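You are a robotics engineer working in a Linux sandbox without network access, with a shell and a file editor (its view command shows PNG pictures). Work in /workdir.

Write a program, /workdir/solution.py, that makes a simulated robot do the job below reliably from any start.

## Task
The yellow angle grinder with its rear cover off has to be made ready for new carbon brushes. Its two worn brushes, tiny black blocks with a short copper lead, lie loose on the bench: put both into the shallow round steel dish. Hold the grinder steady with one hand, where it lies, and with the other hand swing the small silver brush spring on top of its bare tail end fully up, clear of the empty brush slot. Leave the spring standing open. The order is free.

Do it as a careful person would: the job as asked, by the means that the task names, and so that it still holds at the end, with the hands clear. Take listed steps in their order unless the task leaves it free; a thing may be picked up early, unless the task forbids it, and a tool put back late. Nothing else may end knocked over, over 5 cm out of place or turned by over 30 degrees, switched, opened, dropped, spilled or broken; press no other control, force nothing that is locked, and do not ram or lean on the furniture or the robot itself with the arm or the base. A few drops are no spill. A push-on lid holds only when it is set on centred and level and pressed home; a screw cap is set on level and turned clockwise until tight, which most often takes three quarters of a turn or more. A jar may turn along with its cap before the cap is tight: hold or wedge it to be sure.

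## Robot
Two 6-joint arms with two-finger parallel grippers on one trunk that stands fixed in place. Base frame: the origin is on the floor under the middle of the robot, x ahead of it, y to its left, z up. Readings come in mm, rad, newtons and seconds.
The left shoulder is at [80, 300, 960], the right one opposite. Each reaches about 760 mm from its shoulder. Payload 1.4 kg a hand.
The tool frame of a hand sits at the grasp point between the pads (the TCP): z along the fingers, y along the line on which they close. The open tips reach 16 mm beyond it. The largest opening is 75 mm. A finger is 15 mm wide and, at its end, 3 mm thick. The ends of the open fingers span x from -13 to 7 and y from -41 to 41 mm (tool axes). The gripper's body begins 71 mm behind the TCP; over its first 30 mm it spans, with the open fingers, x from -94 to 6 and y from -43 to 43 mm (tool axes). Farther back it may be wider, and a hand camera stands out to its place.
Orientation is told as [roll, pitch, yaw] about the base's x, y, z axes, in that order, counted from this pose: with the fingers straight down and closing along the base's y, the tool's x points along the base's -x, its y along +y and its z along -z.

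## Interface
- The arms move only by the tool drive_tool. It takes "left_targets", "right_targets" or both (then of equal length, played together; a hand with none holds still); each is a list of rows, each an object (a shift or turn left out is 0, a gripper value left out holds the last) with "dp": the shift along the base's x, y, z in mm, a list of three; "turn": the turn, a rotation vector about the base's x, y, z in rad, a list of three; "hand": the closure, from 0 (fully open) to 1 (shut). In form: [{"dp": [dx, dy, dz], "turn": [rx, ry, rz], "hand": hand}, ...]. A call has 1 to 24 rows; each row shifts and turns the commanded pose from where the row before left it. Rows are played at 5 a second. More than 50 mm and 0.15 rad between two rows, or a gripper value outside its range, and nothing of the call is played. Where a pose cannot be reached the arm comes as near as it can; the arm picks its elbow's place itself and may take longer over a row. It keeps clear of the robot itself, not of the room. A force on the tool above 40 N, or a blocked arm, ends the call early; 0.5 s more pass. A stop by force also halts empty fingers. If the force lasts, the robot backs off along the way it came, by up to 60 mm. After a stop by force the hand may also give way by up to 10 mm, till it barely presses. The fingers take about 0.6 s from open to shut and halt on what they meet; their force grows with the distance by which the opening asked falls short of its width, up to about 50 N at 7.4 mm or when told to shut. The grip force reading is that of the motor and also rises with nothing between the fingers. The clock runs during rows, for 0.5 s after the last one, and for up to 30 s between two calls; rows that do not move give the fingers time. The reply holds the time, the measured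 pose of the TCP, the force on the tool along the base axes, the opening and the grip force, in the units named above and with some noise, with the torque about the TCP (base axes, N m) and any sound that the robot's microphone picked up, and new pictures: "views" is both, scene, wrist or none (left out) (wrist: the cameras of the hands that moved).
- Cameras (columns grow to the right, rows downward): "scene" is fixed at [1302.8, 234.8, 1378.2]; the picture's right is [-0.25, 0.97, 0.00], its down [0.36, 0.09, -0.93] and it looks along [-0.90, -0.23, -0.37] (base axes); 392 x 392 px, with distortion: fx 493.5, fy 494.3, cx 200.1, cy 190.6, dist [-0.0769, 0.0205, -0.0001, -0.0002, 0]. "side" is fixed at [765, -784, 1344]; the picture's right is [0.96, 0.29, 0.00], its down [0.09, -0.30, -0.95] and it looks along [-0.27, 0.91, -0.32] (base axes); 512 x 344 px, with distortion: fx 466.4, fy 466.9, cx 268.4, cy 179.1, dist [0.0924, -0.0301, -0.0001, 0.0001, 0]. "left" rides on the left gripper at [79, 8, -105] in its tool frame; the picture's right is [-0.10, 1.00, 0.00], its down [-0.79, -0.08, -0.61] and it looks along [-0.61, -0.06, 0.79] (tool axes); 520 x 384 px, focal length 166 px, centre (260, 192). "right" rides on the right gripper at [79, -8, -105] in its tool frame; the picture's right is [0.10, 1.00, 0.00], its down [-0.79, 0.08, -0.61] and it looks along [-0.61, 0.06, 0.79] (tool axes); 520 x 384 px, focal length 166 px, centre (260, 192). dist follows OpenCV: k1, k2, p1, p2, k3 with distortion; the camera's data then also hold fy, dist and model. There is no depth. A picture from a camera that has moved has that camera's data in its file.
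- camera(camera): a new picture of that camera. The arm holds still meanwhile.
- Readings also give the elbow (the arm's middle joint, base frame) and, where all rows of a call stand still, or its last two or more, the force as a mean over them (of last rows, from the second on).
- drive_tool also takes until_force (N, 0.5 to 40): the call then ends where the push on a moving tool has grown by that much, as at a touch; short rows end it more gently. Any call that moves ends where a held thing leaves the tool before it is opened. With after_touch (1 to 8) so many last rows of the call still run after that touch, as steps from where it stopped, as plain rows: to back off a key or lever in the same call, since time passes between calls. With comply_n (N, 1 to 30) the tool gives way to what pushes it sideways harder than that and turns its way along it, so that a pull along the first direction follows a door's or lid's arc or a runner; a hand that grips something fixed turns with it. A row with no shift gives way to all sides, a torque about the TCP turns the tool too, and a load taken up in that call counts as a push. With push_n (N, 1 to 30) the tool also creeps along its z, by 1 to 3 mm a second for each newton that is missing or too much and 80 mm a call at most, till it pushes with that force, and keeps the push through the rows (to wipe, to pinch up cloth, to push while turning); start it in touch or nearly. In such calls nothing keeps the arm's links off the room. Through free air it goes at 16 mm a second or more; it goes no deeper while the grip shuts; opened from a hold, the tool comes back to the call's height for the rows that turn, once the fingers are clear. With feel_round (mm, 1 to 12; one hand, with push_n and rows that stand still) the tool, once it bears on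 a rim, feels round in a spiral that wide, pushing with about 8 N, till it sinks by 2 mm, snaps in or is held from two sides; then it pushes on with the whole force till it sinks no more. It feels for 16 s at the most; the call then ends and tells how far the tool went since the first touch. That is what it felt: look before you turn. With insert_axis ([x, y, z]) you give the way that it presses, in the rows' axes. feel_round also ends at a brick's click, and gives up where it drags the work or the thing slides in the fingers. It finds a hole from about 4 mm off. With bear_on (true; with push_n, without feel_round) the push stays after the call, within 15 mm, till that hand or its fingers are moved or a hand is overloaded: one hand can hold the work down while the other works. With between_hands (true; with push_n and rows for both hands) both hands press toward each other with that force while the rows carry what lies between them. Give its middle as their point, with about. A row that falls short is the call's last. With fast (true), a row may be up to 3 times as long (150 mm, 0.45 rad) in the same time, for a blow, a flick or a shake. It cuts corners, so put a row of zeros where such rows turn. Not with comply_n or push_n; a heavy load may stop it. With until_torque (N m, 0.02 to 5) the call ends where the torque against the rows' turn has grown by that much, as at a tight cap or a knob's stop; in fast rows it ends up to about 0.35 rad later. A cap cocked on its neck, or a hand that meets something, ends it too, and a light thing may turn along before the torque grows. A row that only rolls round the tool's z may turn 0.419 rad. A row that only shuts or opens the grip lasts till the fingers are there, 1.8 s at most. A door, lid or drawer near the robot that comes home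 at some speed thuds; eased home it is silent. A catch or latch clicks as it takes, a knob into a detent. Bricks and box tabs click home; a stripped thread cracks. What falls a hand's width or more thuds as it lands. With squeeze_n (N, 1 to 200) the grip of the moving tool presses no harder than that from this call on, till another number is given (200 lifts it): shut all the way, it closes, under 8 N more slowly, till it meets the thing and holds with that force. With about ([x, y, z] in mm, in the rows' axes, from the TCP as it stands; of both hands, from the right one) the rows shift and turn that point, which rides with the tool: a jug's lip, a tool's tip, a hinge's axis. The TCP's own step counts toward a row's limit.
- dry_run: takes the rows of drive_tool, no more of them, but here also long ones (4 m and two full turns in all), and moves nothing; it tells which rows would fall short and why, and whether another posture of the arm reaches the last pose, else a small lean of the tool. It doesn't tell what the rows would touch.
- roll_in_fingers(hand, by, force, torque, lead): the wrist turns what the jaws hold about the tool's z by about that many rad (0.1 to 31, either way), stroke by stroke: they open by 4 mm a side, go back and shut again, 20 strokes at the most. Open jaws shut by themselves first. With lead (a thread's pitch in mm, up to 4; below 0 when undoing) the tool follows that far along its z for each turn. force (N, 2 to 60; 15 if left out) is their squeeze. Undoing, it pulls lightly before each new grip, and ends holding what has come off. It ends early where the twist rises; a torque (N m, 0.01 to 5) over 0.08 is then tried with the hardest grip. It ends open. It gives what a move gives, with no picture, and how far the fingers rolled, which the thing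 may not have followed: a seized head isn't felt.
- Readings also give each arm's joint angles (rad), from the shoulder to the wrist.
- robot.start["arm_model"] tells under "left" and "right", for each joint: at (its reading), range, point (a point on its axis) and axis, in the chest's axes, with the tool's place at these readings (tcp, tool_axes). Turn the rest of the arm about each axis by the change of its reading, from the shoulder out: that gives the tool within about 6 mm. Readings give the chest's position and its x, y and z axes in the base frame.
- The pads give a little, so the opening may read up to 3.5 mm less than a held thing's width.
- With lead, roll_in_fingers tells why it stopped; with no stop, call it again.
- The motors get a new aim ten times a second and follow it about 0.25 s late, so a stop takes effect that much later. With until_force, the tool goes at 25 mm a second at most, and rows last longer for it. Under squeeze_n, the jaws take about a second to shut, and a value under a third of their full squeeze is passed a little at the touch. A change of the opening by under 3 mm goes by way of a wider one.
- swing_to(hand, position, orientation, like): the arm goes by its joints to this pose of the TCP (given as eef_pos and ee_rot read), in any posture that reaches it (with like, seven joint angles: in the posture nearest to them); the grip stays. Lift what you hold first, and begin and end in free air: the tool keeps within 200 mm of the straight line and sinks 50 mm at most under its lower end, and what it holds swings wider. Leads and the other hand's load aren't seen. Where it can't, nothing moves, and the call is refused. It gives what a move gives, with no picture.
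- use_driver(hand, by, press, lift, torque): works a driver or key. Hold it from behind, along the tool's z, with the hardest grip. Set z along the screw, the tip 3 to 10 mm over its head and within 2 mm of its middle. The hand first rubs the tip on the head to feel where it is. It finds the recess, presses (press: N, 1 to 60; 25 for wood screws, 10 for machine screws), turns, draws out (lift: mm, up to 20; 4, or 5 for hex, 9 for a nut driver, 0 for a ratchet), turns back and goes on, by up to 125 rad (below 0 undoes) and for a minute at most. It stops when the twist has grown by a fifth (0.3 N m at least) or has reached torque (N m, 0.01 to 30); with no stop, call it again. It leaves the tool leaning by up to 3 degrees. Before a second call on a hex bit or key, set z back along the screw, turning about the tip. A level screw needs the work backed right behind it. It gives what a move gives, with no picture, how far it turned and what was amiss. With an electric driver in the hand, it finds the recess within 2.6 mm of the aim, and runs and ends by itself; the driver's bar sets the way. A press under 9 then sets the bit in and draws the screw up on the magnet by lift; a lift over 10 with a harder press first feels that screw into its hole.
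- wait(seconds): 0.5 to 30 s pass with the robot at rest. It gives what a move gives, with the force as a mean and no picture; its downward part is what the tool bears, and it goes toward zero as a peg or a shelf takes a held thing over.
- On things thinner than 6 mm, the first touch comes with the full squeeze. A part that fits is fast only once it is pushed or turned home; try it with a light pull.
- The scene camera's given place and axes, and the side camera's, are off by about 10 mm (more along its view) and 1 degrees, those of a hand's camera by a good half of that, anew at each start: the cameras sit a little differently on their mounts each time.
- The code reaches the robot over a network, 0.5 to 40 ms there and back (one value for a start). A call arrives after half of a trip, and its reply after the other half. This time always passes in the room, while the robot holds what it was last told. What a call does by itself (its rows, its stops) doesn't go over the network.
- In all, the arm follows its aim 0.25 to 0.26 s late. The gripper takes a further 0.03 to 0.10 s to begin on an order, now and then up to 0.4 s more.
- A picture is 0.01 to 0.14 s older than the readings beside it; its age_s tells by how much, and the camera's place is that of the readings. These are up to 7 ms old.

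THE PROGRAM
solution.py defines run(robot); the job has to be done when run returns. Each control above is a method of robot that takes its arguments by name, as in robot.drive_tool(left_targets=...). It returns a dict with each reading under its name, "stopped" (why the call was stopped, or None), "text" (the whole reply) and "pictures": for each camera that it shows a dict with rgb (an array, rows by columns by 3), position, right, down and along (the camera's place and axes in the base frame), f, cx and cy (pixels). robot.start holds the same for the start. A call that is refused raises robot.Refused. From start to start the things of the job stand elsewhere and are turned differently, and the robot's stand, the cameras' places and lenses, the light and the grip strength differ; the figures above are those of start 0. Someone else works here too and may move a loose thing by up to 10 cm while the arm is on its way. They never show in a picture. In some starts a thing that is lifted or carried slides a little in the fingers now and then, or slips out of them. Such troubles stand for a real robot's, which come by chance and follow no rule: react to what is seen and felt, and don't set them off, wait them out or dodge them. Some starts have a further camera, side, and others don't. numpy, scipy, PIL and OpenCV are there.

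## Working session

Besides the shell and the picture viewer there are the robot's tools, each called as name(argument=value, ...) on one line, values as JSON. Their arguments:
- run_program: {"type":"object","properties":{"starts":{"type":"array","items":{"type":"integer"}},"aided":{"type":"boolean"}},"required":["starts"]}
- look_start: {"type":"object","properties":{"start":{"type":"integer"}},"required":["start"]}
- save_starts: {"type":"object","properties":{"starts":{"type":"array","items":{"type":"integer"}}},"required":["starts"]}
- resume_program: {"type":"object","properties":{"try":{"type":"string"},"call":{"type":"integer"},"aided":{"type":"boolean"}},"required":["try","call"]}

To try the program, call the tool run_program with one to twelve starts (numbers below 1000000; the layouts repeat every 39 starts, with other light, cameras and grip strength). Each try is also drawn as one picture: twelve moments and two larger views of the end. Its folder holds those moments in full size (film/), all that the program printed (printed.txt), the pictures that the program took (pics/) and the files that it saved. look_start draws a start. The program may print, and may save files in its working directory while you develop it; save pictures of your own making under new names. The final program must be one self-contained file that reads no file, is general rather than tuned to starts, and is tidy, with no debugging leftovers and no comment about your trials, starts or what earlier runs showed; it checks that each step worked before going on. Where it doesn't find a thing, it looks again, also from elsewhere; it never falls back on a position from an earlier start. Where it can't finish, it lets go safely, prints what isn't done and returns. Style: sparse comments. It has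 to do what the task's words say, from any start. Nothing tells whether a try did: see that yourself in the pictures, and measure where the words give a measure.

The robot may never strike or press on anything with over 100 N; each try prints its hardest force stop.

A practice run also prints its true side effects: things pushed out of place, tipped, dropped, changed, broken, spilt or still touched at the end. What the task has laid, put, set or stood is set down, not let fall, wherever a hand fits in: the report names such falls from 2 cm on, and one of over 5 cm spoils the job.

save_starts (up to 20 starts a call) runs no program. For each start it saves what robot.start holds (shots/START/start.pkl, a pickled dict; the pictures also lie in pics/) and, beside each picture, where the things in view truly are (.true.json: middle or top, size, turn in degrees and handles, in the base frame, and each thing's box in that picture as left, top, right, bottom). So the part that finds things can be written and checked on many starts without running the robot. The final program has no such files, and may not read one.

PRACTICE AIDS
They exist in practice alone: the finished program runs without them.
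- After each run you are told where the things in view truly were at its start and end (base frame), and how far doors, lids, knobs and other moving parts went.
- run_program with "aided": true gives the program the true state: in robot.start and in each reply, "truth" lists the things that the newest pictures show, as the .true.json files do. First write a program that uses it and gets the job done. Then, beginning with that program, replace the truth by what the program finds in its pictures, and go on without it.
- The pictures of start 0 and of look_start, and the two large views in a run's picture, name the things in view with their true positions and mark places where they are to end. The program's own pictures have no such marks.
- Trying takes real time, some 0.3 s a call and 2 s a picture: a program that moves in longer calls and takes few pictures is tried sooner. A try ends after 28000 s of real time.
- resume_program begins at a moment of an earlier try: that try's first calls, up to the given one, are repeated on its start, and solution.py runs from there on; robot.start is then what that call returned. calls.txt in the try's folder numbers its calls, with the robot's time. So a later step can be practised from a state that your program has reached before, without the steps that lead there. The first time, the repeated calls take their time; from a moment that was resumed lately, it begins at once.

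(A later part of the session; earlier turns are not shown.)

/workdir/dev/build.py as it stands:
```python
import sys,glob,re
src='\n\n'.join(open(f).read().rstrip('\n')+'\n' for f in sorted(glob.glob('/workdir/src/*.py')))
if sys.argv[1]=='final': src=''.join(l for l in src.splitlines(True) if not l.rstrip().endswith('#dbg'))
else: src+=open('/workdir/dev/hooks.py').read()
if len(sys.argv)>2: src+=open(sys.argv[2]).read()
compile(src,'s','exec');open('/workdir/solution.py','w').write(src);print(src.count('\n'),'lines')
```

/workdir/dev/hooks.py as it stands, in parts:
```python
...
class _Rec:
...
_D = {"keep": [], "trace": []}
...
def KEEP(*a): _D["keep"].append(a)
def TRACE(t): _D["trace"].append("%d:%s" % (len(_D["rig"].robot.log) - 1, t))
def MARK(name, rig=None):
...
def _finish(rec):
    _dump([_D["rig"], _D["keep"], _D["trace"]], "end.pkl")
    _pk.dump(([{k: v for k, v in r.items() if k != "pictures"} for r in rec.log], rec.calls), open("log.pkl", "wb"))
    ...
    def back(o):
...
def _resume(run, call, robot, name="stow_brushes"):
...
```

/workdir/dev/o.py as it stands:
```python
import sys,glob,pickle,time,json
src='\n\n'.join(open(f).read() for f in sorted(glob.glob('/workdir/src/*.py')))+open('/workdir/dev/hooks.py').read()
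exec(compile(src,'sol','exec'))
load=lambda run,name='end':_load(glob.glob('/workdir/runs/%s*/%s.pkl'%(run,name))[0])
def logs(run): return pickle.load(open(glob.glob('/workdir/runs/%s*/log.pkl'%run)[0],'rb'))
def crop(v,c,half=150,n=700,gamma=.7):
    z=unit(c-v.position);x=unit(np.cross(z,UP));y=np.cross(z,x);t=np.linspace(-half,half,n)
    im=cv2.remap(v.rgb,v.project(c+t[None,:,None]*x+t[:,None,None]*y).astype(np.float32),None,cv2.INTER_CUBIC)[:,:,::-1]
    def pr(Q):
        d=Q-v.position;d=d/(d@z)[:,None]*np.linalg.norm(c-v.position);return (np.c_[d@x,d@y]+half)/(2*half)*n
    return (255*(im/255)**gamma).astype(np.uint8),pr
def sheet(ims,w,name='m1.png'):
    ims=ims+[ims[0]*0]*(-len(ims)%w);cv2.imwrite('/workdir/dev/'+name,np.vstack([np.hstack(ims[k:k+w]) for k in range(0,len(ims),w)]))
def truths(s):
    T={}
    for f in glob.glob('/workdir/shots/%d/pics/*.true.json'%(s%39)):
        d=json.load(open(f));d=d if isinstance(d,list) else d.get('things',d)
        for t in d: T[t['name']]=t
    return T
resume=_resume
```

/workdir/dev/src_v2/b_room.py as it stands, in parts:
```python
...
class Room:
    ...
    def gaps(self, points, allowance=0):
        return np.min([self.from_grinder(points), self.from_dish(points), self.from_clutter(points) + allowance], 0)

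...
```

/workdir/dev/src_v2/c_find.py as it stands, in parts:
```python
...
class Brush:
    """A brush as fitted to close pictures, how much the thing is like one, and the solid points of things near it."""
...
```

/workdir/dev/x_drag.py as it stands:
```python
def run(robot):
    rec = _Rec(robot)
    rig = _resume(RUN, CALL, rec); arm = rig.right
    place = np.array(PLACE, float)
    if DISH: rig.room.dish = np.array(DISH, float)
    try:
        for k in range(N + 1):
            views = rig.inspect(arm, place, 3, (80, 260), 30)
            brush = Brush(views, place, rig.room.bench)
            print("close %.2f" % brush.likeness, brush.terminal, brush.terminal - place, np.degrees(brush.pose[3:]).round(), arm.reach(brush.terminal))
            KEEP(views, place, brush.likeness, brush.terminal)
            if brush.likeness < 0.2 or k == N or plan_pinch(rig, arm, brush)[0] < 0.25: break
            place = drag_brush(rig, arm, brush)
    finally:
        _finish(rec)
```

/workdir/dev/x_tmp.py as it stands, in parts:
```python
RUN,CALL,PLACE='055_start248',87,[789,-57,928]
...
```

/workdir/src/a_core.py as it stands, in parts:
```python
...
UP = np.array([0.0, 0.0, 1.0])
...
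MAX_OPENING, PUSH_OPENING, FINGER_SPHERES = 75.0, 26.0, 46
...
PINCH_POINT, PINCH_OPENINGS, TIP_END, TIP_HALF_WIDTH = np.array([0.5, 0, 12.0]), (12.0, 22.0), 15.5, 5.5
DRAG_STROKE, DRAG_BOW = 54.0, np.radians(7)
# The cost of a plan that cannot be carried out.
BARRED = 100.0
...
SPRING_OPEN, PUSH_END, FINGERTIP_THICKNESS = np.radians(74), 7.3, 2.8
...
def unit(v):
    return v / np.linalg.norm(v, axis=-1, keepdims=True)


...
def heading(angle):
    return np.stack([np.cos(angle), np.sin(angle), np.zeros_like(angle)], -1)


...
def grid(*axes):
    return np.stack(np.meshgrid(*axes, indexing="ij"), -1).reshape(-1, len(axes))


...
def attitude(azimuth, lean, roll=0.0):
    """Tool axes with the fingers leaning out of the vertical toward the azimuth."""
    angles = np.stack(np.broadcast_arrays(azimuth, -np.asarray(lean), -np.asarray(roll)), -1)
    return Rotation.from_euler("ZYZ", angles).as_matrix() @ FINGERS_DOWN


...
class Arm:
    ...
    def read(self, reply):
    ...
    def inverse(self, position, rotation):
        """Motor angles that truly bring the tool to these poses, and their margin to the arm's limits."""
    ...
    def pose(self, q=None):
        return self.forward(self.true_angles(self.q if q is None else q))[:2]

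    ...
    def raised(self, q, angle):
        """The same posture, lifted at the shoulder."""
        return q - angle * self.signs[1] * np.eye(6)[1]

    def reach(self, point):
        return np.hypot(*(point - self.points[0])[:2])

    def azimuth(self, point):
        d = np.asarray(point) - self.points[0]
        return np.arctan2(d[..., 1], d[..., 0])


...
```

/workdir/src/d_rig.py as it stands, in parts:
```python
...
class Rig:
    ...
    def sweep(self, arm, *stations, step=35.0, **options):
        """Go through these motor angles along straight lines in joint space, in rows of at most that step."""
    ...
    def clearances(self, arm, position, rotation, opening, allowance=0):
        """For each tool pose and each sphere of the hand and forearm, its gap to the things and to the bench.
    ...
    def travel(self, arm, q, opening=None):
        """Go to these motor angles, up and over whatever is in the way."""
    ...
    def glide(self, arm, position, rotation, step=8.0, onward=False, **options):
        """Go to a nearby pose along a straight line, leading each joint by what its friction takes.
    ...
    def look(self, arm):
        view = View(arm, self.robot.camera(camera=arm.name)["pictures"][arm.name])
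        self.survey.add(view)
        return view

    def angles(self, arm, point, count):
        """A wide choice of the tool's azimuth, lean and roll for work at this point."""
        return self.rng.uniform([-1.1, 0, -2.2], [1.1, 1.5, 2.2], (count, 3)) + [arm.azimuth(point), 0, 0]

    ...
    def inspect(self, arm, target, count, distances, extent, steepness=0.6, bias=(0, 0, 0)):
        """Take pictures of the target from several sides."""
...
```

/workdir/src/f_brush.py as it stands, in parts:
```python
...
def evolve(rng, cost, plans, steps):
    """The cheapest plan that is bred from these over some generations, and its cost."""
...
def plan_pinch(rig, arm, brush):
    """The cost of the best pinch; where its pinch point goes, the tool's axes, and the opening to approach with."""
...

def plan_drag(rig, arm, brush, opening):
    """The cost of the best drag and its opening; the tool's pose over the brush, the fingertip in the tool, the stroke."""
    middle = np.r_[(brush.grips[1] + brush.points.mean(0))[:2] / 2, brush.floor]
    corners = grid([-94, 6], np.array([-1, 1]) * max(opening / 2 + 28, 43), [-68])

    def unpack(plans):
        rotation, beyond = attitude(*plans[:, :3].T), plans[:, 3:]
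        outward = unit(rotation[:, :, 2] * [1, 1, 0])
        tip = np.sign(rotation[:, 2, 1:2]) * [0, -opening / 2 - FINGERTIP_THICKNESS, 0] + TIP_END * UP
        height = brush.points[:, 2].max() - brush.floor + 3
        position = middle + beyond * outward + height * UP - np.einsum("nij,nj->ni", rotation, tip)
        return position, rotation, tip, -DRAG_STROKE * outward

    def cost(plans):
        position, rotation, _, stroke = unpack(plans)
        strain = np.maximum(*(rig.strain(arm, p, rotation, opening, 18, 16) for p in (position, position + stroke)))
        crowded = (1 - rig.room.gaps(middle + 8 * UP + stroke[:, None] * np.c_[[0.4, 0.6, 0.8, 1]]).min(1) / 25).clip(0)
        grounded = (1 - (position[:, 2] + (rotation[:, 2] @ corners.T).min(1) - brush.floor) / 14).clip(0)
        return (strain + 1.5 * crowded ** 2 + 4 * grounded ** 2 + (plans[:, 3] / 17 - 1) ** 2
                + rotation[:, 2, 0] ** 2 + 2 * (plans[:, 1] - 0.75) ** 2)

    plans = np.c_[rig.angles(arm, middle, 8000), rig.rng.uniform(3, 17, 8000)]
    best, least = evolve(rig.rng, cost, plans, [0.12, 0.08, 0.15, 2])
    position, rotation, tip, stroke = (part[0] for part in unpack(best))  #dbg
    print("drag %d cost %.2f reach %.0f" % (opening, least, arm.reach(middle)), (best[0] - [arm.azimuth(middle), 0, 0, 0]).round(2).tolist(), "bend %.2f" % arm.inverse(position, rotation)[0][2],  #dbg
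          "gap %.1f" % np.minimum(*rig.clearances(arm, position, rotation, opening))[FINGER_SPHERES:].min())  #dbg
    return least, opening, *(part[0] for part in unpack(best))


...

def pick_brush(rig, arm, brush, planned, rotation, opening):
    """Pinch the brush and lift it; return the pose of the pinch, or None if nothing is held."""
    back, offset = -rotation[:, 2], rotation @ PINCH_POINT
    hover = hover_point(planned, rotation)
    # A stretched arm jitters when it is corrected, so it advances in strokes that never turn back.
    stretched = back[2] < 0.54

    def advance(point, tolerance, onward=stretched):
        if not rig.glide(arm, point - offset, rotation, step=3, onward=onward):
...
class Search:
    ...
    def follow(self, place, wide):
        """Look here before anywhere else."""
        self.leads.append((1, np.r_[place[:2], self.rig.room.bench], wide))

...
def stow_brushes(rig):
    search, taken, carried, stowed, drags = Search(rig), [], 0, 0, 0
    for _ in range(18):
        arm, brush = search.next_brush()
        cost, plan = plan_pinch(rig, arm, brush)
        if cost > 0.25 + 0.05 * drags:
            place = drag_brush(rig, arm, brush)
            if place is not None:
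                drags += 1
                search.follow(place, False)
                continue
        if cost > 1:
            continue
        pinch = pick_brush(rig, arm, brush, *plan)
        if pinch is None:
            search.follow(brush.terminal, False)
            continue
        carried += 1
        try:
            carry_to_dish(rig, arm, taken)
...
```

```bash
cd /workdir; cp -r src dev/src_v3; python - <<'E'
import re
s=open('src/f_brush.py').read()
a=s.index('def plan_drag');b=s.index('def pick_brush')
new='''def plan_drag(rig, arm, brush):
    """The pose of a flat hand with its lower finger on the bench beside the brush, and a stroke that sweeps it nearer."""
    middle = np.r_[(brush.grips[1] + brush.points.mean(0))[:2] / 2, brush.floor]
    inward = -heading(arm.azimuth(middle))
    corners = grid([-94, 6], [-43, 43], [-68])

    def unpack(plans):
        rotation, beyond, length = attitude(*plans[:, :3].T), plans[:, 3:4], plans[:, 4:].clip(15, 50)
        ahead, edge = unit(rotation[:, :, 2] * [1, 1, 0]), unit(rotation[:, :, 0] * [1, 1, 0])
        tip = np.sign(rotation[:, 2, 1:2]) * [0, -DRAG_OPENING / 2 - FINGERTIP_THICKNESS, 0] + [TIP_HALF_WIDTH, 0, TIP_END]
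        aside = (edge @ (brush.points - middle).T).min(1, keepdims=True) - 6
        position = middle + beyond * ahead + aside * edge - np.einsum("nij,nj->ni", rotation, tip)
        return position, rotation, (length - aside) * unit(edge - DRAG_FRICTION * ahead) , aside

    def cost(plans):
        position, rotation, stroke, aside = unpack(plans)
        way = unit(stroke) * plans[:, 4:].clip(15, 50)
        strain = np.maximum(*(rig.strain(arm, p, rotation, DRAG_OPENING, 10, 14) for p in (position, position + stroke)))
        crowded = (1 - rig.room.gaps(middle + 8 * UP + way[:, None] * np.c_[[0.4, 0.7, 1]]).min(1) / 25).clip(0)
        grounded = (1 - (position[:, 2] + (rotation[:, 2] @ corners.T).min(1) - brush.floor) / 12).clip(0)
        return (strain + 1.5 * crowded ** 2 + 4 * grounded ** 2 + (plans[:, 3] / 14 - 1) ** 2 + (1 - way @ inward / 45) ** 2
                + 6 * rotation[:, 2, 0] ** 2 + 2 * (plans[:, 1] - 1.25) ** 2)

    plans = np.c_[rig.angles(arm, middle, 20000), rig.rng.uniform([3, 15], [17, 50], (20000, 2))]
    best, least = evolve(rig.rng, cost, plans, [0.12, 0.08, 0.15, 2, 5])
    position, rotation, stroke, aside = (part[0] for part in unpack(best))
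    print("drag 0 cost %.2f reach %.0f" % (least, arm.reach(middle)), (best[0] - [arm.azimuth(middle), 0, 0, 0, 0]).round(2).tolist(), "bend %.2f" % arm.inverse(position, rotation)[0][2],  #dbg
          "gap %.1f" % np.minimum(*rig.clearances(arm, position, rotation, DRAG_OPENING))[FINGER_SPHERES:].min(), stroke, "gain %.0f" % (unit(stroke) @ inward * best[0, 4].clip(15, 50)))  #dbg
    return (position, rotation, stroke) if least < BARRED else None


def drag_brush(rig, arm, brush, position, rotation, stroke):
    """Sweep a brush that cannot be pinched where it is nearer; return where it should be."""
    if not rig.travel(arm, arm.raised(arm.inverse(position, rotation)[0], 0.04), opening=DRAG_OPENING):
        return brush.terminal
    rig.glide(arm, position + 4 * UP, rotation, step=4)
    print("over", arm.pose()[0] - position, end=" ")  #dbg
    SNAP(rig, arm)  #dbg
    bow = DRAG_BOW * arm.signs[3] * np.eye(6)[3]
    for shares in ([0], np.linspace(0, 0.5, 4), np.linspace(0.5, 1, 4)):
        rig.sweep(arm, *(arm.inverse(position + share * stroke, rotation)[0] + bow for share in shares), step=4)
        print("drag", arm.pose()[0] - position, np.degrees(arm.aim - arm.q))  #dbg
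        SNAP(rig, arm)  #dbg
    rig.sweep(arm, arm.inverse(position + 0.85 * stroke, rotation)[0], step=4)
    rig.sweep(arm, arm.raised(arm.aim, 0.06), step=10)
    return brush.terminal + 0.5 * stroke


'''
s=s[:a]+new+s[b:]
s=s.replace('''            place = drag_brush(rig, arm, brush)
            if place is not None:
                drags += 1
                search.follow(place, False)
                continue
''','''            drag = plan_drag(rig, arm, brush)
            if drag is not None:
                drags += 1
                search.follow(drag_brush(rig, arm, brush, *drag), False)
                continue
''')
open('src/f_brush.py','w').write(s)
s=open('src/a_core.py').read()
s=s.replace('DRAG_STROKE, DRAG_BOW = 54.0, np.radians(7)','DRAG_OPENING, DRAG_BOW, DRAG_FRICTION = 30.0, np.radians(3), 0.6')
open('src/a_core.py','w').write(s)
s=open('dev/hooks.py').read()
s=s.replace('def TRACE','def SNAP(rig, arm):\n    if "snaps" in _D: _D["snaps"].append(rig.look(arm))\ndef TRACE',1)
open('dev/hooks.py','w').write(s)
s=open('dev/x_drag.py').read()
s=s.replace('place = drag_brush(rig, arm, brush)','_D["snaps"] = []; place = drag_brush(rig, arm, brush, *plan_drag(rig, arm, brush)); KEEP(_D["snaps"], place)')
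open('dev/x_drag.py','w').write(s)
E
cd dev; cat > t109.py <<'E'
from o import *
for run,ks in (('045_start170',(1,2,3)),('051_start233',(2,3,6)),('034_start138',(2,3,4,5))):
    rig,keep,_=load(run)
    keep=[k for k in keep if len(k)==4 and k[2]>.22]
    for i in ks:
        k=keep[i];b=Brush(k[0],k[1],rig.room.bench);print(run,b.pose);plan_pinch(rig,rig.right,b)
        plan_drag(rig,rig.right,b)
E
python t109.py | cut -c1-200
```

```text
[0.50 bulk 0.02 copper 0.21 block 1.00] 045_start170 [789.7 -56.8 928.1   0.2   0.    0. ]
pinch cost 0.56 lean 1.25 tilt -0.89 open 12 bend 0.48 gap 4.1 [ 2.5 -1.2 -0.2] others 6
drag 0 cost 2.36 reach 763 [0.34, 1.17, -1.56, 3.94, 11.73] bend 0.48 gap 12.0 [  3.  -25.3   0. ] gain 3
[0.56 bulk 0.01 copper 0.16 block 1.00] 045_start170 [794.9 -53.  927.9   6.4   0.    0. ]
pinch cost 0.68 lean 1.29 tilt -0.91 open 16 bend 0.48 gap 0.5 [3.4 0.2 0.9] others 0
drag 0 cost 3.14 reach 769 [0.34, 1.18, -1.56, -1.14, 12.38] bend 0.48 gap 11.0 [  3.2 -25.6   0. ] gain 3
[0.47 bulk 0.02 copper 0.10 block 0.93] 045_start170 [803.8 -52.7 918.8   5.3   0.   -1.6]
pinch cost 1.96 lean 1.27 tilt -0.89 open 13 bend 0.48 gap 2.2 [10.3  1.1 13.4] others 0
drag 0 cost 4.03 reach 774 [0.31, 1.2, -1.56, -3.23, 18.61] bend 0.48 gap 9.5 [  2.8 -29.5   0. ] gain 4
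[0.47 bulk 0.01 copper 0.18 block 1.00] 051_start233 [749.9 -49.1 913.1   1.9   0.    1.6]
pinch cost 1.14 lean 1.06 tilt -0.60 open 12 bend 0.57 gap 3.6 [-2.7  3.1 14.7] others 0
drag 0 cost 0.67 reach 726 [-0.17, 1.08, 1.62, 13.76, 33.18] bend 0.74 gap 13.6 [-28.8  34.7   0. ] gain 12
[0.44 bulk 0.08 copper 0.24 block 0.99] 051_start233 [762.6 -59.9 913.1   0.8   0.    1.6]
pinch cost 1.43 lean 0.90 tilt 0.74 open 12 bend 0.48 gap 11.6 [-10.3   5.7  14.6] others 29
drag 0 cost 0.67 reach 733 [-0.19, 1.1, 1.6, 12.86, 36.34] bend 0.69 gap 13.5 [-29.8  37.    0. ] gain 12
[0.31 bulk 0.00 copper 0.19 block 0.98] 051_start233 [776.5 -63.7 912.3   0.7   0.    1.6]
pinch cost 1.71 lean 0.98 tilt 0.80 open 12 bend 0.50 gap 5.5 [-8.8  1.9 13. ] others 0
drag 0 cost 0.98 reach 745 [-0.25, 1.13, 1.58, 9.35, 31.91] bend 0.64 gap 11.1 [-25.   35.5   0. ] gain 9
[0.42 bulk 0.01 copper 0.15 block 0.88] 034_start138 [ 785.6 -103.6  926.     4.3    0.3    0. ]
pinch cost 0.16 lean 1.13 tilt -0.89 open 13 bend 0.59 gap 7.9 [ 2.4  0.7 -0.1] others 5
drag 0 cost 2.00 reach 757 [-0.37, 1.14, 1.58, 5.97, 14.76] bend 0.52 gap 8.6 [-13.6  29.    0. ] gain 2
[0.49 bulk 0.00 copper 0.11 block 0.99] 034_start138 [ 784.9 -103.3  926.7    4.2    0.     0. ]
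pinch cost 0.14 lean 1.13 tilt -0.89 open 13 bend 0.58 gap 8.6 [ 2.5  0.4 -0.1] others 0
drag 0 cost 1.94 reach 756 [-0.38, 1.14, 1.58, 7.37, 9.77] bend 0.49 gap 9.0 [-12.5  27.    0. ] gain 2
[0.21 bulk 0.06 copper 0.12 block 0.88] 034_start138 [ 779.5 -115.5  925.4    3.9    0.3    0. ]
pinch cost 0.09 lean 1.07 tilt -0.88 open 12 bend 0.63 gap 10.9 [ 0.9  0.6 -0.8] others 3
drag 0 cost 1.75 reach 750 [-0.46, 1.12, 1.6, 6.83, 7.71] bend 0.58 gap 9.7 [-10.   29.6   0. ] gain 1
[0.24 bulk 0.00 copper 0.05 block 0.12] 034_start138 [ 778.1 -127.7  929.6    4.6    0.     1.6]
pinch cost 0.89 lean 1.11 tilt -0.73 open 12 bend 0.48 gap 7.6 [4.7 2.3 2. ] others 0
drag 0 cost 1.25 reach 749 [0.37, 1.16, -1.57, 8.79, 17.52] bend 0.63 gap 15.8 [  1.9 -27.6   0. ] gain 3
```

```bash
cd /workdir; python - <<'E'
s=open('src/f_brush.py').read()
s=s.replace("unit(rotation[:, :, 2] * [1, 1, 0]), unit(rotation[:, :, 0] * [1, 1, 0])","unit(rotation[:, :, 2] * [1, 1, 0]), unit(-rotation[:, :, 0] * [1, 1, 0])")
s=s.replace("+ [TIP_HALF_WIDTH, 0, TIP_END]\n        aside = (edge @ (brush.points - middle).T).min(1, keepdims=True) - 6","+ [-TIP_HALF_WIDTH, 0, TIP_END]\n        aside = ((edge + 0.47 * ahead) @ (brush.points - middle).T).min(1, keepdims=True) - 0.47 * beyond - 6")
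open('src/f_brush.py','w').write(s)
s=open('src/a_core.py').read()
s=s.replace('np.radians(3), 0.6','np.radians(3), 0.2')
open('src/a_core.py','w').write(s)
E
cd dev;python t109.py | cut -c1-200 | grep drag
```

```text
drag 0 cost 2.91 reach 763 [0.25, 1.18, -1.57, -2.82, 33.24] bend 0.48 gap 11.1 [-28.6  29.4   0. ] gain 14
drag 0 cost 4.05 reach 769 [0.2, 1.18, -1.57, -7.55, 27.02] bend 0.48 gap 10.7 [-21.3  24.2   0. ] gain 10
drag 0 cost 6.38 reach 774 [0.23, 1.24, -1.53, -7.21, 40.44] bend 0.49 gap 6.1 [-32.6  35.8   0. ] gain 16
drag 0 cost 0.80 reach 726 [-0.13, 1.08, 1.52, 10.56, 58.79] bend 0.64 gap 10.7 [  2.4 -67.9   0. ] gain 15
drag 0 cost 0.91 reach 733 [-0.13, 1.1, 1.51, 10.06, 63.59] bend 0.58 gap 12.0 [  2.3 -66.1   0. ] gain 15
drag 0 cost 1.43 reach 745 [-0.2, 1.15, 1.57, 7.45, 20.76] bend 0.54 gap 10.8 [ -2.6 -35.5   0. ] gain 8
drag 0 cost 3.23 reach 757 [-0.18, 1.15, 1.57, -2.06, 17.72] bend 0.47 gap 6.7 [ -2.9 -28.8   0. ] gain 6
drag 0 cost 3.11 reach 756 [-0.18, 1.15, 1.59, -0.49, 5.02] bend 0.47 gap 6.9 [ -3.1 -25.8   0. ] gain 6
drag 0 cost 2.18 reach 750 [0.27, 1.15, -1.57, 2.43, 11.03] bend 0.48 gap 10.4 [-20.8  23.7   0. ] gain 7
drag 0 cost 1.52 reach 749 [0.29, 1.17, -1.57, 3.4, 45.23] bend 0.51 gap 15.8 [-40.1  45.1   0. ] gain 21
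```

```bash
cd /workdir; sed -i 's|brush.floor) / 12).clip(0)|brush.floor) / 5).clip(0)|; s|DRAG_OPENING, 10, 14)|DRAG_OPENING, 10, 9)|; s|(plans\[:, 3\] / 14 - 1) \*\* 2|2 * (plans[:, 3] / 14 - 1) ** 2|' src/f_brush.py; (cd dev;python t109.py | cut -c1-200 | grep drag); (echo "RUN,CALL,PLACE,DISH,N='055_start248',87,[789,-57,928],None,2"; cat dev/x_drag.py) > dev/x_tmp.py; python dev/build.py dev dev/x_tmp.py
```

```text
drag 0 cost 2.42 reach 763 [0.22, 1.23, -1.57, 3.3, 31.24] bend 0.48 gap 6.6 [-28.5  30.9   0. ] gain 13
drag 0 cost 3.99 reach 769 [0.18, 1.23, -1.57, -1.57, 25.99] bend 0.47 gap 6.0 [-22.2  25.9   0. ] gain 10
drag 0 cost 5.81 reach 774 [0.18, 1.23, -1.57, -6.73, 29.01] bend 0.48 gap 6.6 [-24.1  28.4   0. ] gain 11
drag 0 cost 0.56 reach 726 [-0.16, 1.12, 1.51, 12.89, 64.48] bend 0.72 gap 7.9 [  0.7 -69.3   0. ] gain 16
drag 0 cost 0.67 reach 733 [-0.13, 1.13, 1.51, 12.17, 51.17] bend 0.63 gap 10.7 [  2.2 -67.1   0. ] gain 15
drag 0 cost 1.00 reach 745 [-0.23, 1.19, 1.61, 9.8, 25.67] bend 0.62 gap 7.2 [ -4.9 -41.4   0. ] gain 11
drag 0 cost 3.06 reach 757 [-0.2, 1.18, 1.62, 2.91, 19.53] bend 0.47 gap 4.5 [ -4.7 -32.8   0. ] gain 8
drag 0 cost 2.93 reach 756 [-0.21, 1.17, 1.62, 3.32, 1.17] bend 0.47 gap 4.9 [ -4.4 -27.5   0. ] gain 6
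drag 0 cost 1.83 reach 750 [0.29, 1.2, -1.52, 7.39, 24.87] bend 0.49 gap 5.8 [-29.   32.7   0. ] gain 11
drag 0 cost 0.91 reach 749 [0.28, 1.22, -1.57, 9.33, 42.24] bend 0.56 gap 10.3 [-39.5  45.5   0. ] gain 19
1726 lines
```

resume_program(try="055_start248", call=87)

```text
start 248: the program ran to its end; ended at 304 s after 59 calls; force stops 0; side effects: none; picture: runs/060_start248/film.png
truly, at the start (base frame, mm): worn carbon brush middle [787.0, -50.0, 927.0], turned 13.0 degrees; steel parts dish middle [720.0, 68.0, 941.0], turned 4.0 degrees; used carbon brush middle [700.0, -76.0, 927.0], turned -90.0 degrees; angle grinder middle [581.0, 182.0, 959.0], turned 0.0 degrees; guard clamp lever middle [559.0, 321.0, 955.0], turned to -0.0 degrees (shut 0.0, open 70.0); worn grinding disc middle [580.0, 298.0, 938.0], turned -90.0 degrees; disc guard middle [590.0, 269.0, 940.0], turned to -0.0 degrees (shut -40.0, open 40.0); cover screw middle [569.0, -408.0, 923.0], turned -140.0 degrees; rear cover middle [580.0, -241.0, 950.0], turned 1.0 degrees; spindle lock button middle [570.0, 257.0, 1002.0], slid to -0.0 (shut 0.0, open 4.0); solder spool middle [559.0, 442.0, 938.0], turned -90.0 degrees; grinder switch middle [615.0, 171.0, 963.0], slid to -0.0 (shut 0.0, open 12.0); cross-head screwdriver middle [569.0, -63.0, 928.0], turned -66.0 degrees; grinder cord middle [679.0, -331.0, 929.0]; tape lock slider middle [649.0, 434.0, 937.0], slid to 0.0 (shut 0.0, open 6.0); tape hook middle [653.0, 448.0, 937.0], slid to -0.0 (shut 0.0, open 48.0)
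truly, at the end (base frame, mm): worn carbon brush middle [786.0, -43.0, 927.0], turned -21.0 degrees; steel parts dish middle [720.0, 67.0, 941.0], turned 2.0 degrees; used carbon brush middle [723.0, 48.0, 937.0], turned 159.0 degrees; angle grinder middle [581.0, 182.0, 959.0], turned 0.0 degrees; grinder plug middle [790.0, -109.0, 933.0], turned -70.0 degrees; combination pliers handle middle [803.0, -216.0, 929.0], turned to 0.0 degrees (shut 0.0, open 32.0); combination pliers middle [818.0, -243.0, 929.0], turned 178.0 degrees; spindle lock button middle [570.0, 257.0, 1002.0], slid to -0.0 (shut 0.0, open 4.0); cross-head screwdriver middle [569.0, -62.0, 928.0], turned -67.0 degrees; rear cover middle [580.0, -240.0, 950.0], turned 2.0 degrees; insulating tape middle [800.0, -320.0, 929.0], turned -90.0 degrees; guard clamp lever middle [559.0, 321.0, 955.0], turned to -0.0 degrees (shut 0.0, open 70.0); grinder cord middle [679.0, -330.0, 928.0]; worn grinding disc middle [580.0, 298.0, 938.0], turned -90.0 degrees; disc guard middle [590.0, 269.0, 940.0], turned to -0.0 degrees (shut -40.0, open 40.0); pin spanner middle [869.0, 57.0, 924.0], turned -84.0 degrees
truly, parts that move: guard clamp lever turns from 0 (shut) to 70 (open) degrees: -0 at the start, -0 to -0 on the way, -0 at the end; disc guard turns from -40 (shut) to 40 (open) degrees: -0 at the start, -0 to -0 on the way, -0 at the end; spindle lock button slides from 0 (shut) to 4 (open) mm: -0 at the start, -0 to -0 on the way, -0 at the end; grinder switch slides from 0 (shut) to 12 (open) mm: -0 at the start, -0 to -0 on the way, -0 at the end; tape lock slider slides from 0 (shut) to 6 (open) mm: 0 at the start, 0 to 0 on the way, 0 at the end; tape hook slides from 0 (shut) to 48 (open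) mm: -0 at the start, -0 to -0 on the way, -0 at the end; upper brush spring turns from 0 (shut) to 80 (open) degrees: 0 at the start, 0 to 0 on the way, 0 at the end; brush box flap turns from 0 (shut) to 130 (open) degrees: -0 at the start, -0 to -0 on the way, -0 at the end
[0.58 bulk 0.01 copper 0.15 block 0.99] close 0.58 [789.3 -53.9 930.1] [0.3 3.1 2.1] [14.  0.  0.] 769.4916760891037
pinch cost 0.52 lean 1.26 tilt -0.88 open 13 bend 0.50 gap 5.0 [ 2.4 -2.2 -0.2] others 1
drag 0 cost 2.42 reach 763 [0.2, 1.23, -1.57, 3.04, 28.61] bend 0.48 gap 8.0 [-26.3  29.7   0. ] gain 11
over [ 1.3 -1.6 -0.3] drag [ 0.2 -1.9 -0.4] [ 0.1 -0.5  1.4  1.5 -0.   0. ]
drag [-8.4  2.6 -0.1] [ 0.9 -0.8  2.2  1.  -0.6  0.4]
drag [-19.9  16.2  -0.1] [ 1.  -0.9  2.2  1.2 -0.6  0.6]
[0.59 bulk 0.01 copper 0.21 block 1.00] close 0.59 [788.  -49.8 930.1] [ 11.9 -10.7  -0. ] [347.   0.   0.] 769.5929095926316
pinch cost 0.36 lean 1.24 tilt 0.90 open 12 bend 0.48 gap 7.8 [4.9 0.2 2.2] others 2
drag 0 cost 2.82 reach 764 [0.2, 1.23, -1.57, 1.96, 19.82] bend 0.48 gap 7.8 [-21.4  23.9   0. ] gain 8
over [ 0.7 -0.8  2.2] drag [-0.3 -1.2 -0.4] [ 0.1 -0.6  2.   0.8  0.1 -0. ]
drag [-6.   0.  -0.2] [ 0.7 -0.7  1.8  1.4 -0.   0.4]
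drag [-16.2  10.6   0.2] [ 0.9 -0.5  1.5  1.5 -0.8  0.4]
[0.56 bulk 0.01 copper 0.19 block 1.00] close 0.56 [788.5 -48.9 930.3] [ 11.2 -11.1   0.2] [340.   0.   0.] 770.306233977183
```

```bash
cd /workdir/dev; cat > t112.py <<'E'
from o import *
rig,keep,_=load(sys.argv[1]);ims=[]
for a,k in zip(keep,keep[1:]):
    if len(k)==2: ims+=[crop(v,a[3]-[8,0,5],40,380)[0] for v in k[0]]
sheet(ims,4)
E
python t112.py 060
```

```text
(no output)
```

View /workdir/dev/m1.png

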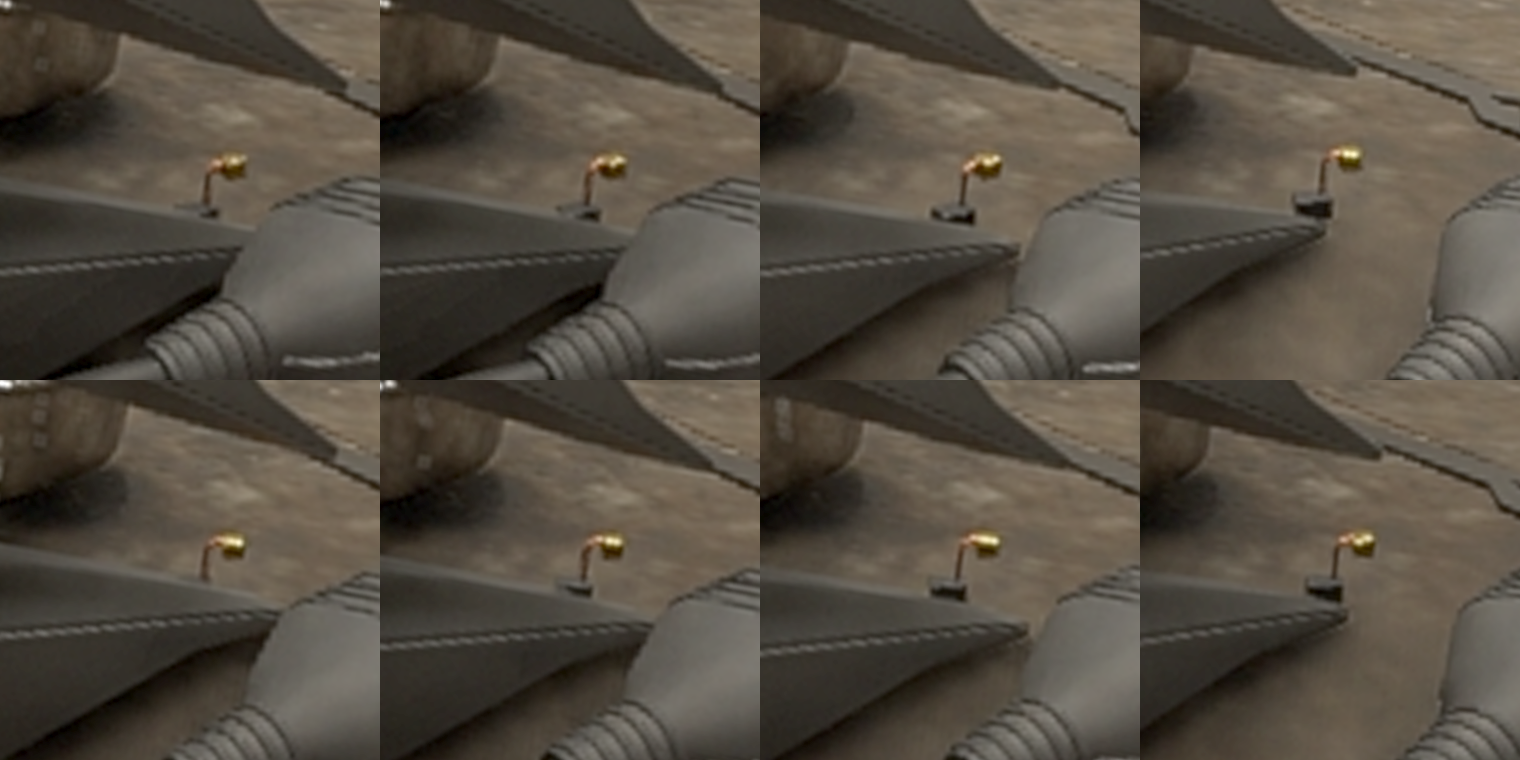

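```bash
cd /workdir; cat > dev/x_pin.py <<'E'
def run(robot):
    rec = _Rec(robot)
    rig = _resume(RUN, CALL, rec); arm = rig.right
    place = np.array(PLACE, float)
    if DISH: rig.room.dish = np.array(DISH, float)
    try:
        for act in ACTS:
            views = rig.inspect(arm, place, 3, (80, 260), 30)
            brush = Brush(views, place, rig.room.bench)
            print("close %.2f" % brush.likeness, brush.terminal, np.degrees(brush.pose[3:]).round(), arm.reach(brush.terminal).round(), arm.reach(brush.grips[1]).round())
            KEEP(views, place, brush.likeness, brush.terminal)
            if brush.likeness < 0.2: break
            cost, plan = plan_pinch(rig, arm, brush)
            if act == "d" or act == "a" and cost > 0.25:
                _D["snaps"] = []; place = drag_brush(rig, arm, brush, *plan_drag(rig, arm, brush)); KEEP(_D["snaps"], place)
            elif act in "pa":
                place = brush.terminal
                if pick_brush(rig, arm, brush, *plan): print("HELD"); break
    finally:
        _finish(rec)
E
(echo "RUN,CALL,PLACE,DISH,ACTS='055_start248',87,[789,-57,928],None,'ddpp-'"; cat dev/x_pin.py) > dev/x_tmp.py; python dev/build.py dev dev/x_tmp.py
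```

```text
1731 lines
```

resume_program(try="055_start248", call=87)

```text
start 248: the program ran to its end; ended at 393 s after 107 calls; force stops 0; side effects: none; picture: runs/061_start248/film.png
truly, at the start (base frame, mm): worn carbon brush middle [787.0, -50.0, 927.0], turned 13.0 degrees; steel parts dish middle [720.0, 68.0, 941.0], turned 4.0 degrees; used carbon brush middle [700.0, -76.0, 927.0], turned -90.0 degrees; angle grinder middle [581.0, 182.0, 959.0], turned 0.0 degrees; guard clamp lever middle [559.0, 321.0, 955.0], turned to -0.0 degrees (shut 0.0, open 70.0); worn grinding disc middle [580.0, 298.0, 938.0], turned -90.0 degrees; disc guard middle [590.0, 269.0, 940.0], turned to -0.0 degrees (shut -40.0, open 40.0); cover screw middle [569.0, -408.0, 923.0], turned -140.0 degrees; rear cover middle [580.0, -241.0, 950.0], turned 1.0 degrees; spindle lock button middle [570.0, 257.0, 1002.0], slid to -0.0 (shut 0.0, open 4.0); solder spool middle [559.0, 442.0, 938.0], turned -90.0 degrees; grinder switch middle [615.0, 171.0, 963.0], slid to -0.0 (shut 0.0, open 12.0); cross-head screwdriver middle [569.0, -63.0, 928.0], turned -66.0 degrees; grinder cord middle [679.0, -331.0, 929.0]; tape lock slider middle [649.0, 434.0, 937.0], slid to 0.0 (shut 0.0, open 6.0); tape hook middle [653.0, 448.0, 937.0], slid to -0.0 (shut 0.0, open 48.0)
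truly, at the end (base frame, mm): worn carbon brush middle [830.0, -48.0, 924.0], turned 158.0 degrees; steel parts dish middle [720.0, 67.0, 941.0], turned 2.0 degrees; used carbon brush middle [723.0, 48.0, 937.0], turned 159.0 degrees; angle grinder middle [581.0, 182.0, 959.0], turned 0.0 degrees; grinder plug middle [790.0, -109.0, 933.0], turned -70.0 degrees; combination pliers handle middle [803.0, -216.0, 929.0], turned to 0.0 degrees (shut 0.0, open 32.0); combination pliers middle [818.0, -243.0, 929.0], turned 178.0 degrees; spindle lock button middle [570.0, 257.0, 1002.0], slid to -0.0 (shut 0.0, open 4.0); guard clamp lever middle [559.0, 321.0, 955.0], turned to -0.0 degrees (shut 0.0, open 70.0); pin spanner middle [869.0, 57.0, 924.0], turned -84.0 degrees; worn grinding disc middle [580.0, 298.0, 938.0], turned -90.0 degrees; insulating tape middle [800.0, -320.0, 929.0], turned -90.0 degrees; cross-head screwdriver middle [569.0, -62.0, 928.0], turned -67.0 degrees; disc guard middle [590.0, 269.0, 940.0], turned to -0.0 degrees (shut -40.0, open 40.0); new grinding disc middle [975.0, 10.0, 921.0], turned -50.0 degrees; solder spool middle [559.0, 442.0, 938.0], turned -90.0 degrees
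truly, parts that move: guard clamp lever turns from 0 (shut) to 70 (open) degrees: -0 at the start, -0 to -0 on the way, -0 at the end; disc guard turns from -40 (shut) to 40 (open) degrees: -0 at the start, -0 to -0 on the way, -0 at the end; spindle lock button slides from 0 (shut) to 4 (open) mm: -0 at the start, -0 to -0 on the way, -0 at the end; grinder switch slides from 0 (shut) to 12 (open) mm: -0 at the start, -0 to -0 on the way, -0 at the end; tape lock slider slides from 0 (shut) to 6 (open) mm: 0 at the start, 0 to 0 on the way, 0 at the end; tape hook slides from 0 (shut) to 48 (open) mm: -0 at the start, -0 to -0 on the way, -0 at the end; upper brush spring turns from 0 (shut) to 80 (open) degrees: 0 at the start, 0 to 0 on the way, 0 at the end; brush box flap turns from 0 (shut) to 130 (open) degrees: -0 at the start, -0 to -0 on the way, -0 at the end
[0.59 bulk 0.01 copper 0.17 block 1.00] close 0.59 [789.2 -54.  930. ] [14.  0.  0.] 769.0 762.0
pinch cost 0.52 lean 1.19 tilt -0.93 open 14 bend 0.49 gap 5.5 [ 2.8 -1.4  0.1] others 0
drag 0 cost 2.41 reach 763 [0.2, 1.23, -1.57, 3.32, 28.31] bend 0.49 gap 7.7 [-26.   29.7   0. ] gain 11
over [ 0.9 -1.1  2.4] drag [-1.4 -1.8 -0.7] [0.1 0.2 0.6 1.1 0.2 0.1]
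drag [-8.7  2.7  0.4] [ 0.9 -0.5  1.6  1.4 -0.6  0.5]
drag [-20.3  14.1  -0.1] [ 1.1 -0.4  1.1  1.7 -0.8  0.7]
[0.60 bulk 0.01 copper 0.22 block 0.99] close 0.60 [788.7 -49.3 930. ] [-1.  0.  0.] 770.0 763.0
pinch cost 0.53 lean 1.19 tilt -0.93 open 15 bend 0.48 gap 4.6 [ 2.4 -1.3 -0.1] others 0
drag 0 cost 2.81 reach 764 [0.17, 1.23, -1.57, 2.04, 18.78] bend 0.48 gap 7.9 [-18.9  22.3   0. ] gain 7
over [ 0.9 -2.2  6.1] drag [-0.6 -2.6 -0.5] [0.1 0.2 0.3 1.7 0.1 0.1]
drag [-5.6 -1.2 -0.2] [ 0.7  0.   0.   2.7 -0.2  0.5]
drag [-14.8   8.2   0. ] [ 0.8  0.1  0.1  2.5 -1.3  0.5]
[0.56 bulk 0.02 copper 0.18 block 1.00] close 0.56 [789.4 -47.7 930. ] [348.   0.   0.] 772.0 765.0
pinch cost 0.37 lean 1.25 tilt 0.91 open 19 bend 0.49 gap 5.8 [5.1 1.8 2.4] others 2
sight [-0.2 -0.4 -0.5] 1.42 [-0.2 -0.5 -1. ] 1.13 [ 2.4 -0.1 -0.7] [-0.6  1.3  0.9] shut 0.0 lifted 19.0
[0.57 bulk 0.03 copper 0.20 block 0.94] close 0.57 [798.9 -46.8 920.6] [294.   0. -90.] 781.0 770.0
pinch cost 1.69 lean 1.25 tilt -0.86 open 12 bend 0.48 gap 5.2 [14.7 -2.9 12. ] others 3
sight [-0.1  0.3  0.7] 1.24 [-1.7  1.2  1.6] 1.09 [-0.4 -0.8 -0.9] [-0.7  0.5  1.3] shut 0.0 lifted 12.1
[0.45 bulk 0.05 copper 0.32 block 0.84] close 0.45 [820.1 -51.7 923. ] [334. 255.   0.] 799.0 807.0
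pinch cost 18.49 lean 1.40 tilt -0.92 open 12 bend 0.27 gap -12.3 [ 4.  -0.1 13. ] others 18
```

```bash
cd /workdir; python - <<'E'
s=open('src/f_brush.py').read()
a=s.index('def plan_drag');b=s.index('def pick_brush')
new='''def plan_drag(rig, arm, brush):
    """A flat hand's pose with the lower finger's slanted edge at the brush, and a stroke that sweeps it nearer."""
    middle = np.r_[(brush.grips[1] + brush.points.mean(0))[:2] / 2, brush.floor]
    low = brush.points[brush.points[:, 2] < brush.floor + 7] - middle
    inward = -heading(arm.azimuth(middle))
    corners = grid([-94, 6], [-43, 43], [-68])

    def unpack(plans):
        rotation, beyond, length = attitude(*plans[:, :3].T), plans[:, 3:4], plans[:, 4:].clip(15, 50)
        ahead, edge = unit(rotation[:, :, 2] * [1, 1, 0]), unit(-rotation[:, :, 0] * [1, 1, 0])
        tip = np.sign(rotation[:, 2, 1:2]) * [0, -DRAG_OPENING / 2 - FINGERTIP_THICKNESS, 0] + [-TIP_HALF_WIDTH, 0, TIP_END]
        aside = ((edge + 0.47 * ahead) @ low.T).min(1, keepdims=True) - 0.47 * beyond
        position = middle + beyond * ahead + aside * edge - np.einsum("nij,nj->ni", rotation, tip)
        return position, rotation, length * unit(edge - DRAG_FRICTION * ahead)

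    def cost(plans):
        position, rotation, stroke = unpack(plans)
        strain = np.maximum(*(rig.strain(arm, p, rotation, DRAG_OPENING, 10, 9) for p in (position, position + stroke)))
        crowded = (1 - rig.room.gaps(middle + 8 * UP + stroke[:, None] * np.c_[[0.4, 0.7, 1]]).min(1) / 25).clip(0)
        grounded = (1 - (position[:, 2] + (rotation[:, 2] @ corners.T).min(1) - brush.floor) / 5).clip(0)
        return (strain + 1.5 * crowded ** 2 + 4 * grounded ** 2 + 2 * (plans[:, 3] / 14 - 1) ** 2 + (1 - stroke @ inward / 45) ** 2
                + 6 * rotation[:, 2, 0] ** 2 + 2 * (plans[:, 1] - 1.25) ** 2)

    plans = np.c_[rig.angles(arm, middle, 20000), rig.rng.uniform([3, 15], [17, 50], (20000, 2))]
    best, least = evolve(rig.rng, cost, plans, [0.12, 0.08, 0.15, 2, 5])
    position, rotation, stroke = (part[0] for part in unpack(best))
    print("drag 0 cost %.2f reach %.0f" % (least, arm.reach(middle)), (best[0] - [arm.azimuth(middle), 0, 0, 0, 0]).round(2).tolist(), "bend %.2f" % arm.inverse(position, rotation)[0][2],  #dbg
          "gap %.1f" % np.minimum(*rig.clearances(arm, position, rotation, DRAG_OPENING))[FINGER_SPHERES:].min(), stroke, "gain %.0f" % (stroke @ inward))  #dbg
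    return (position, rotation, stroke) if least < BARRED else None


def drag_brush(rig, arm, brush, position, rotation, stroke):
    """Sweep a brush that cannot be pinched where it is nearer; return where it should be."""
    stations = np.array([arm.inverse(position + share * stroke, rotation)[0] for share in np.linspace(0, 1, 7)])
    across = np.cross(UP, heading(arm.azimuth(position)))
    swing = np.sign(stroke @ across) * arm.signs[0] * np.eye(6)[0] / arm.reach(position)
    across *= np.sign(stroke @ across)
    if not rig.travel(arm, arm.raised(stations[0] - 9 * swing, 0.04), opening=DRAG_OPENING):
        return brush.terminal
    rig.glide(arm, *arm.pose(arm.raised(stations[0] - 9 * swing, 0.005)), step=4)
    rig.sweep(arm, arm.aim + DRAG_BOW * arm.signs[3] * np.eye(6)[3], step=4)
    print("over", arm.pose()[0] - position, end=" ")  #dbg
    SNAP(rig, arm)  #dbg
    # The arm is soft sideways, so it swings up to the brush before it draws back.
    for _ in range(8):
        short = (position - arm.pose()[0]) @ across
        if short < 0 or not rig.sweep(arm, arm.aim + (short + 2) * swing, step=3):
            break
    lead = arm.aim - stations[0]
    print("at", arm.pose()[0] - position, np.degrees(lead), _)  #dbg
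    SNAP(rig, arm)  #dbg
    for part in stations[1:4], stations[4:]:
        rig.sweep(arm, *(part + lead), step=4)
        print("drag", arm.pose()[0] - position, np.degrees(arm.aim - arm.q))  #dbg
        SNAP(rig, arm)  #dbg
    rig.sweep(arm, stations[-2], arm.raised(stations[-2], 0.06), step=6)
    return brush.terminal + 0.5 * stroke


'''
s=s[:a]+new+s[b:]
open('src/f_brush.py','w').write(s)
E
(echo "RUN,CALL,PLACE,DISH,ACTS='055_start248',87,[789,-57,928],None,'dd-'"; cat dev/x_pin.py) > dev/x_tmp.py; python dev/build.py dev dev/x_tmp.py
```

```text
1742 lines
```

resume_program(try="055_start248", call=87)

```text
start 248: the program ran to its end; ended at 318 s after 64 calls; force stops 0; side effects: none; picture: runs/062_start248/film.png
truly, at the start (base frame, mm): worn carbon brush middle [787.0, -50.0, 927.0], turned 13.0 degrees; steel parts dish middle [720.0, 68.0, 941.0], turned 4.0 degrees; used carbon brush middle [700.0, -76.0, 927.0], turned -90.0 degrees; angle grinder middle [581.0, 182.0, 959.0], turned 0.0 degrees; guard clamp lever middle [559.0, 321.0, 955.0], turned to -0.0 degrees (shut 0.0, open 70.0); worn grinding disc middle [580.0, 298.0, 938.0], turned -90.0 degrees; disc guard middle [590.0, 269.0, 940.0], turned to -0.0 degrees (shut -40.0, open 40.0); cover screw middle [569.0, -408.0, 923.0], turned -140.0 degrees; rear cover middle [580.0, -241.0, 950.0], turned 1.0 degrees; spindle lock button middle [570.0, 257.0, 1002.0], slid to -0.0 (shut 0.0, open 4.0); solder spool middle [559.0, 442.0, 938.0], turned -90.0 degrees; grinder switch middle [615.0, 171.0, 963.0], slid to -0.0 (shut 0.0, open 12.0); cross-head screwdriver middle [569.0, -63.0, 928.0], turned -66.0 degrees; grinder cord middle [679.0, -331.0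, 929.0]; tape lock slider middle [649.0, 434.0, 937.0], slid to 0.0 (shut 0.0, open 6.0); tape hook middle [653.0, 448.0, 937.0], slid to -0.0 (shut 0.0, open 48.0)
truly, at the end (base frame, mm): worn carbon brush middle [796.0, -37.0, 925.0], turned -3.0 degrees; steel parts dish middle [720.0, 67.0, 941.0], turned 2.0 degrees; used carbon brush middle [723.0, 48.0, 937.0], turned 159.0 degrees; angle grinder middle [581.0, 182.0, 959.0], turned 0.0 degrees; solder offcut middle [626.0, -11.0, 921.0], turned -90.0 degrees; spindle lock button middle [570.0, 257.0, 1002.0], slid to -0.0 (shut 0.0, open 4.0); grinder switch middle [615.0, 171.0, 963.0], slid to -0.0 (shut 0.0, open 12.0); cross-head screwdriver middle [569.0, -62.0, 928.0], turned -67.0 degrees; guard clamp lever middle [559.0, 321.0, 955.0], turned to -0.0 degrees (shut 0.0, open 70.0); grinder plug middle [790.0, -109.0, 933.0], turned -70.0 degrees; worn grinding disc middle [580.0, 298.0, 938.0], turned -90.0 degrees; disc guard middle [590.0, 269.0, 940.0], turned to -0.0 degrees (shut -40.0, open 40.0); pin spanner middle [869.0, 57.0, 924.0], turned -84.0 degrees; solder spool middle [559.0, 442.0, 938.0], turned -90.0 degrees; brush box flap middle [800.0, 225.0, 936.0], turned to -0.0 degrees (shut 0.0, open 130.0); carbon brush box middle [800.0, 225.0, 928.0], turned -76.0 degrees
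truly, parts that move: guard clamp lever turns from 0 (shut) to 70 (open) degrees: -0 at the start, -0 to -0 on the way, -0 at the end; disc guard turns from -40 (shut) to 40 (open) degrees: -0 at the start, -0 to -0 on the way, -0 at the end; spindle lock button slides from 0 (shut) to 4 (open) mm: -0 at the start, -0 to -0 on the way, -0 at the end; grinder switch slides from 0 (shut) to 12 (open) mm: -0 at the start, -0 to -0 on the way, -0 at the end; tape lock slider slides from 0 (shut) to 6 (open) mm: 0 at the start, 0 to 0 on the way, 0 at the end; tape hook slides from 0 (shut) to 48 (open) mm: -0 at the start, -0 to -0 on the way, -0 at the end; upper brush spring turns from 0 (shut) to 80 (open) degrees: 0 at the start, 0 to 0 on the way, 0 at the end; brush box flap turns from 0 (shut) to 130 (open) degrees: -0 at the start, -0 to -0 on the way, -0 at the end
[0.58 bulk 0.01 copper 0.15 block 1.00] close 0.58 [789.4 -54.  930.1] [14.  0.  0.] 770.0 762.0
pinch cost 0.52 lean 1.19 tilt -0.93 open 12 bend 0.49 gap 5.4 [ 2.8 -1.5  0.1] others 1
drag 0 cost 2.13 reach 763 [0.23, 1.22, -1.57, 3.78, 35.12] bend 0.49 gap 8.1 [-23.9  25.7   0. ] gain 14
over [  2.5 -12.8  -0.2] at [-3.   4.9 -0.7] [ 1.4  0.4 -0.   2.9 -0.4 -0.2] 2
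drag [-10.7  12.4  -1.1] [ 1.  -0.5  1.9  1.5 -1.3  0.4]
drag [-22.1  24.4  -0.2] [ 1.  -0.3  1.5  1.8 -1.6  0.4]
[0.63 bulk 0.00 copper 0.17 block 0.98] close 0.63 [797.5 -44.4 920.9] [ 6. 60.  0.] 780.0 768.0
pinch cost 1.18 lean 1.25 tilt -0.86 open 12 bend 0.49 gap 4.6 [10.2 -2.2 13. ] others 0
drag 0 cost 3.98 reach 770 [0.24, 1.24, -1.57, -1.15, 24.69] bend 0.48 gap 6.9 [-17.2  17.7   0. ] gain 10
over [ 0.  -5.7 -0.3] at [-2.9  1.5 -0.4] [ 0.7  0.4 -0.   2.9 -0.2 -0.2] 3
drag [-6.5  6.8 -0.2] [ 0.8 -0.7  2.6  1.  -0.3  0.4]
drag [-13.5  11.4  -0.3] [ 1.1 -0.4  1.9  1.3 -0.8  0.6]
[0.59 bulk 0.00 copper 0.22 block 0.97] close 0.59 [799.8 -41.6 920.6] [-1. 60.  0.] 783.0 771.0
pinch cost 1.30 lean 1.28 tilt -0.87 open 12 bend 0.49 gap 2.0 [12.4 -2.4 12.5] others 1
```

```bash
cd /workdir/dev; sed -i 's/sheet(ims,4)/sheet(ims[:int(sys.argv[2])],4)/' t112.py; python t112.py 062 4
```

```text
(no output)
```

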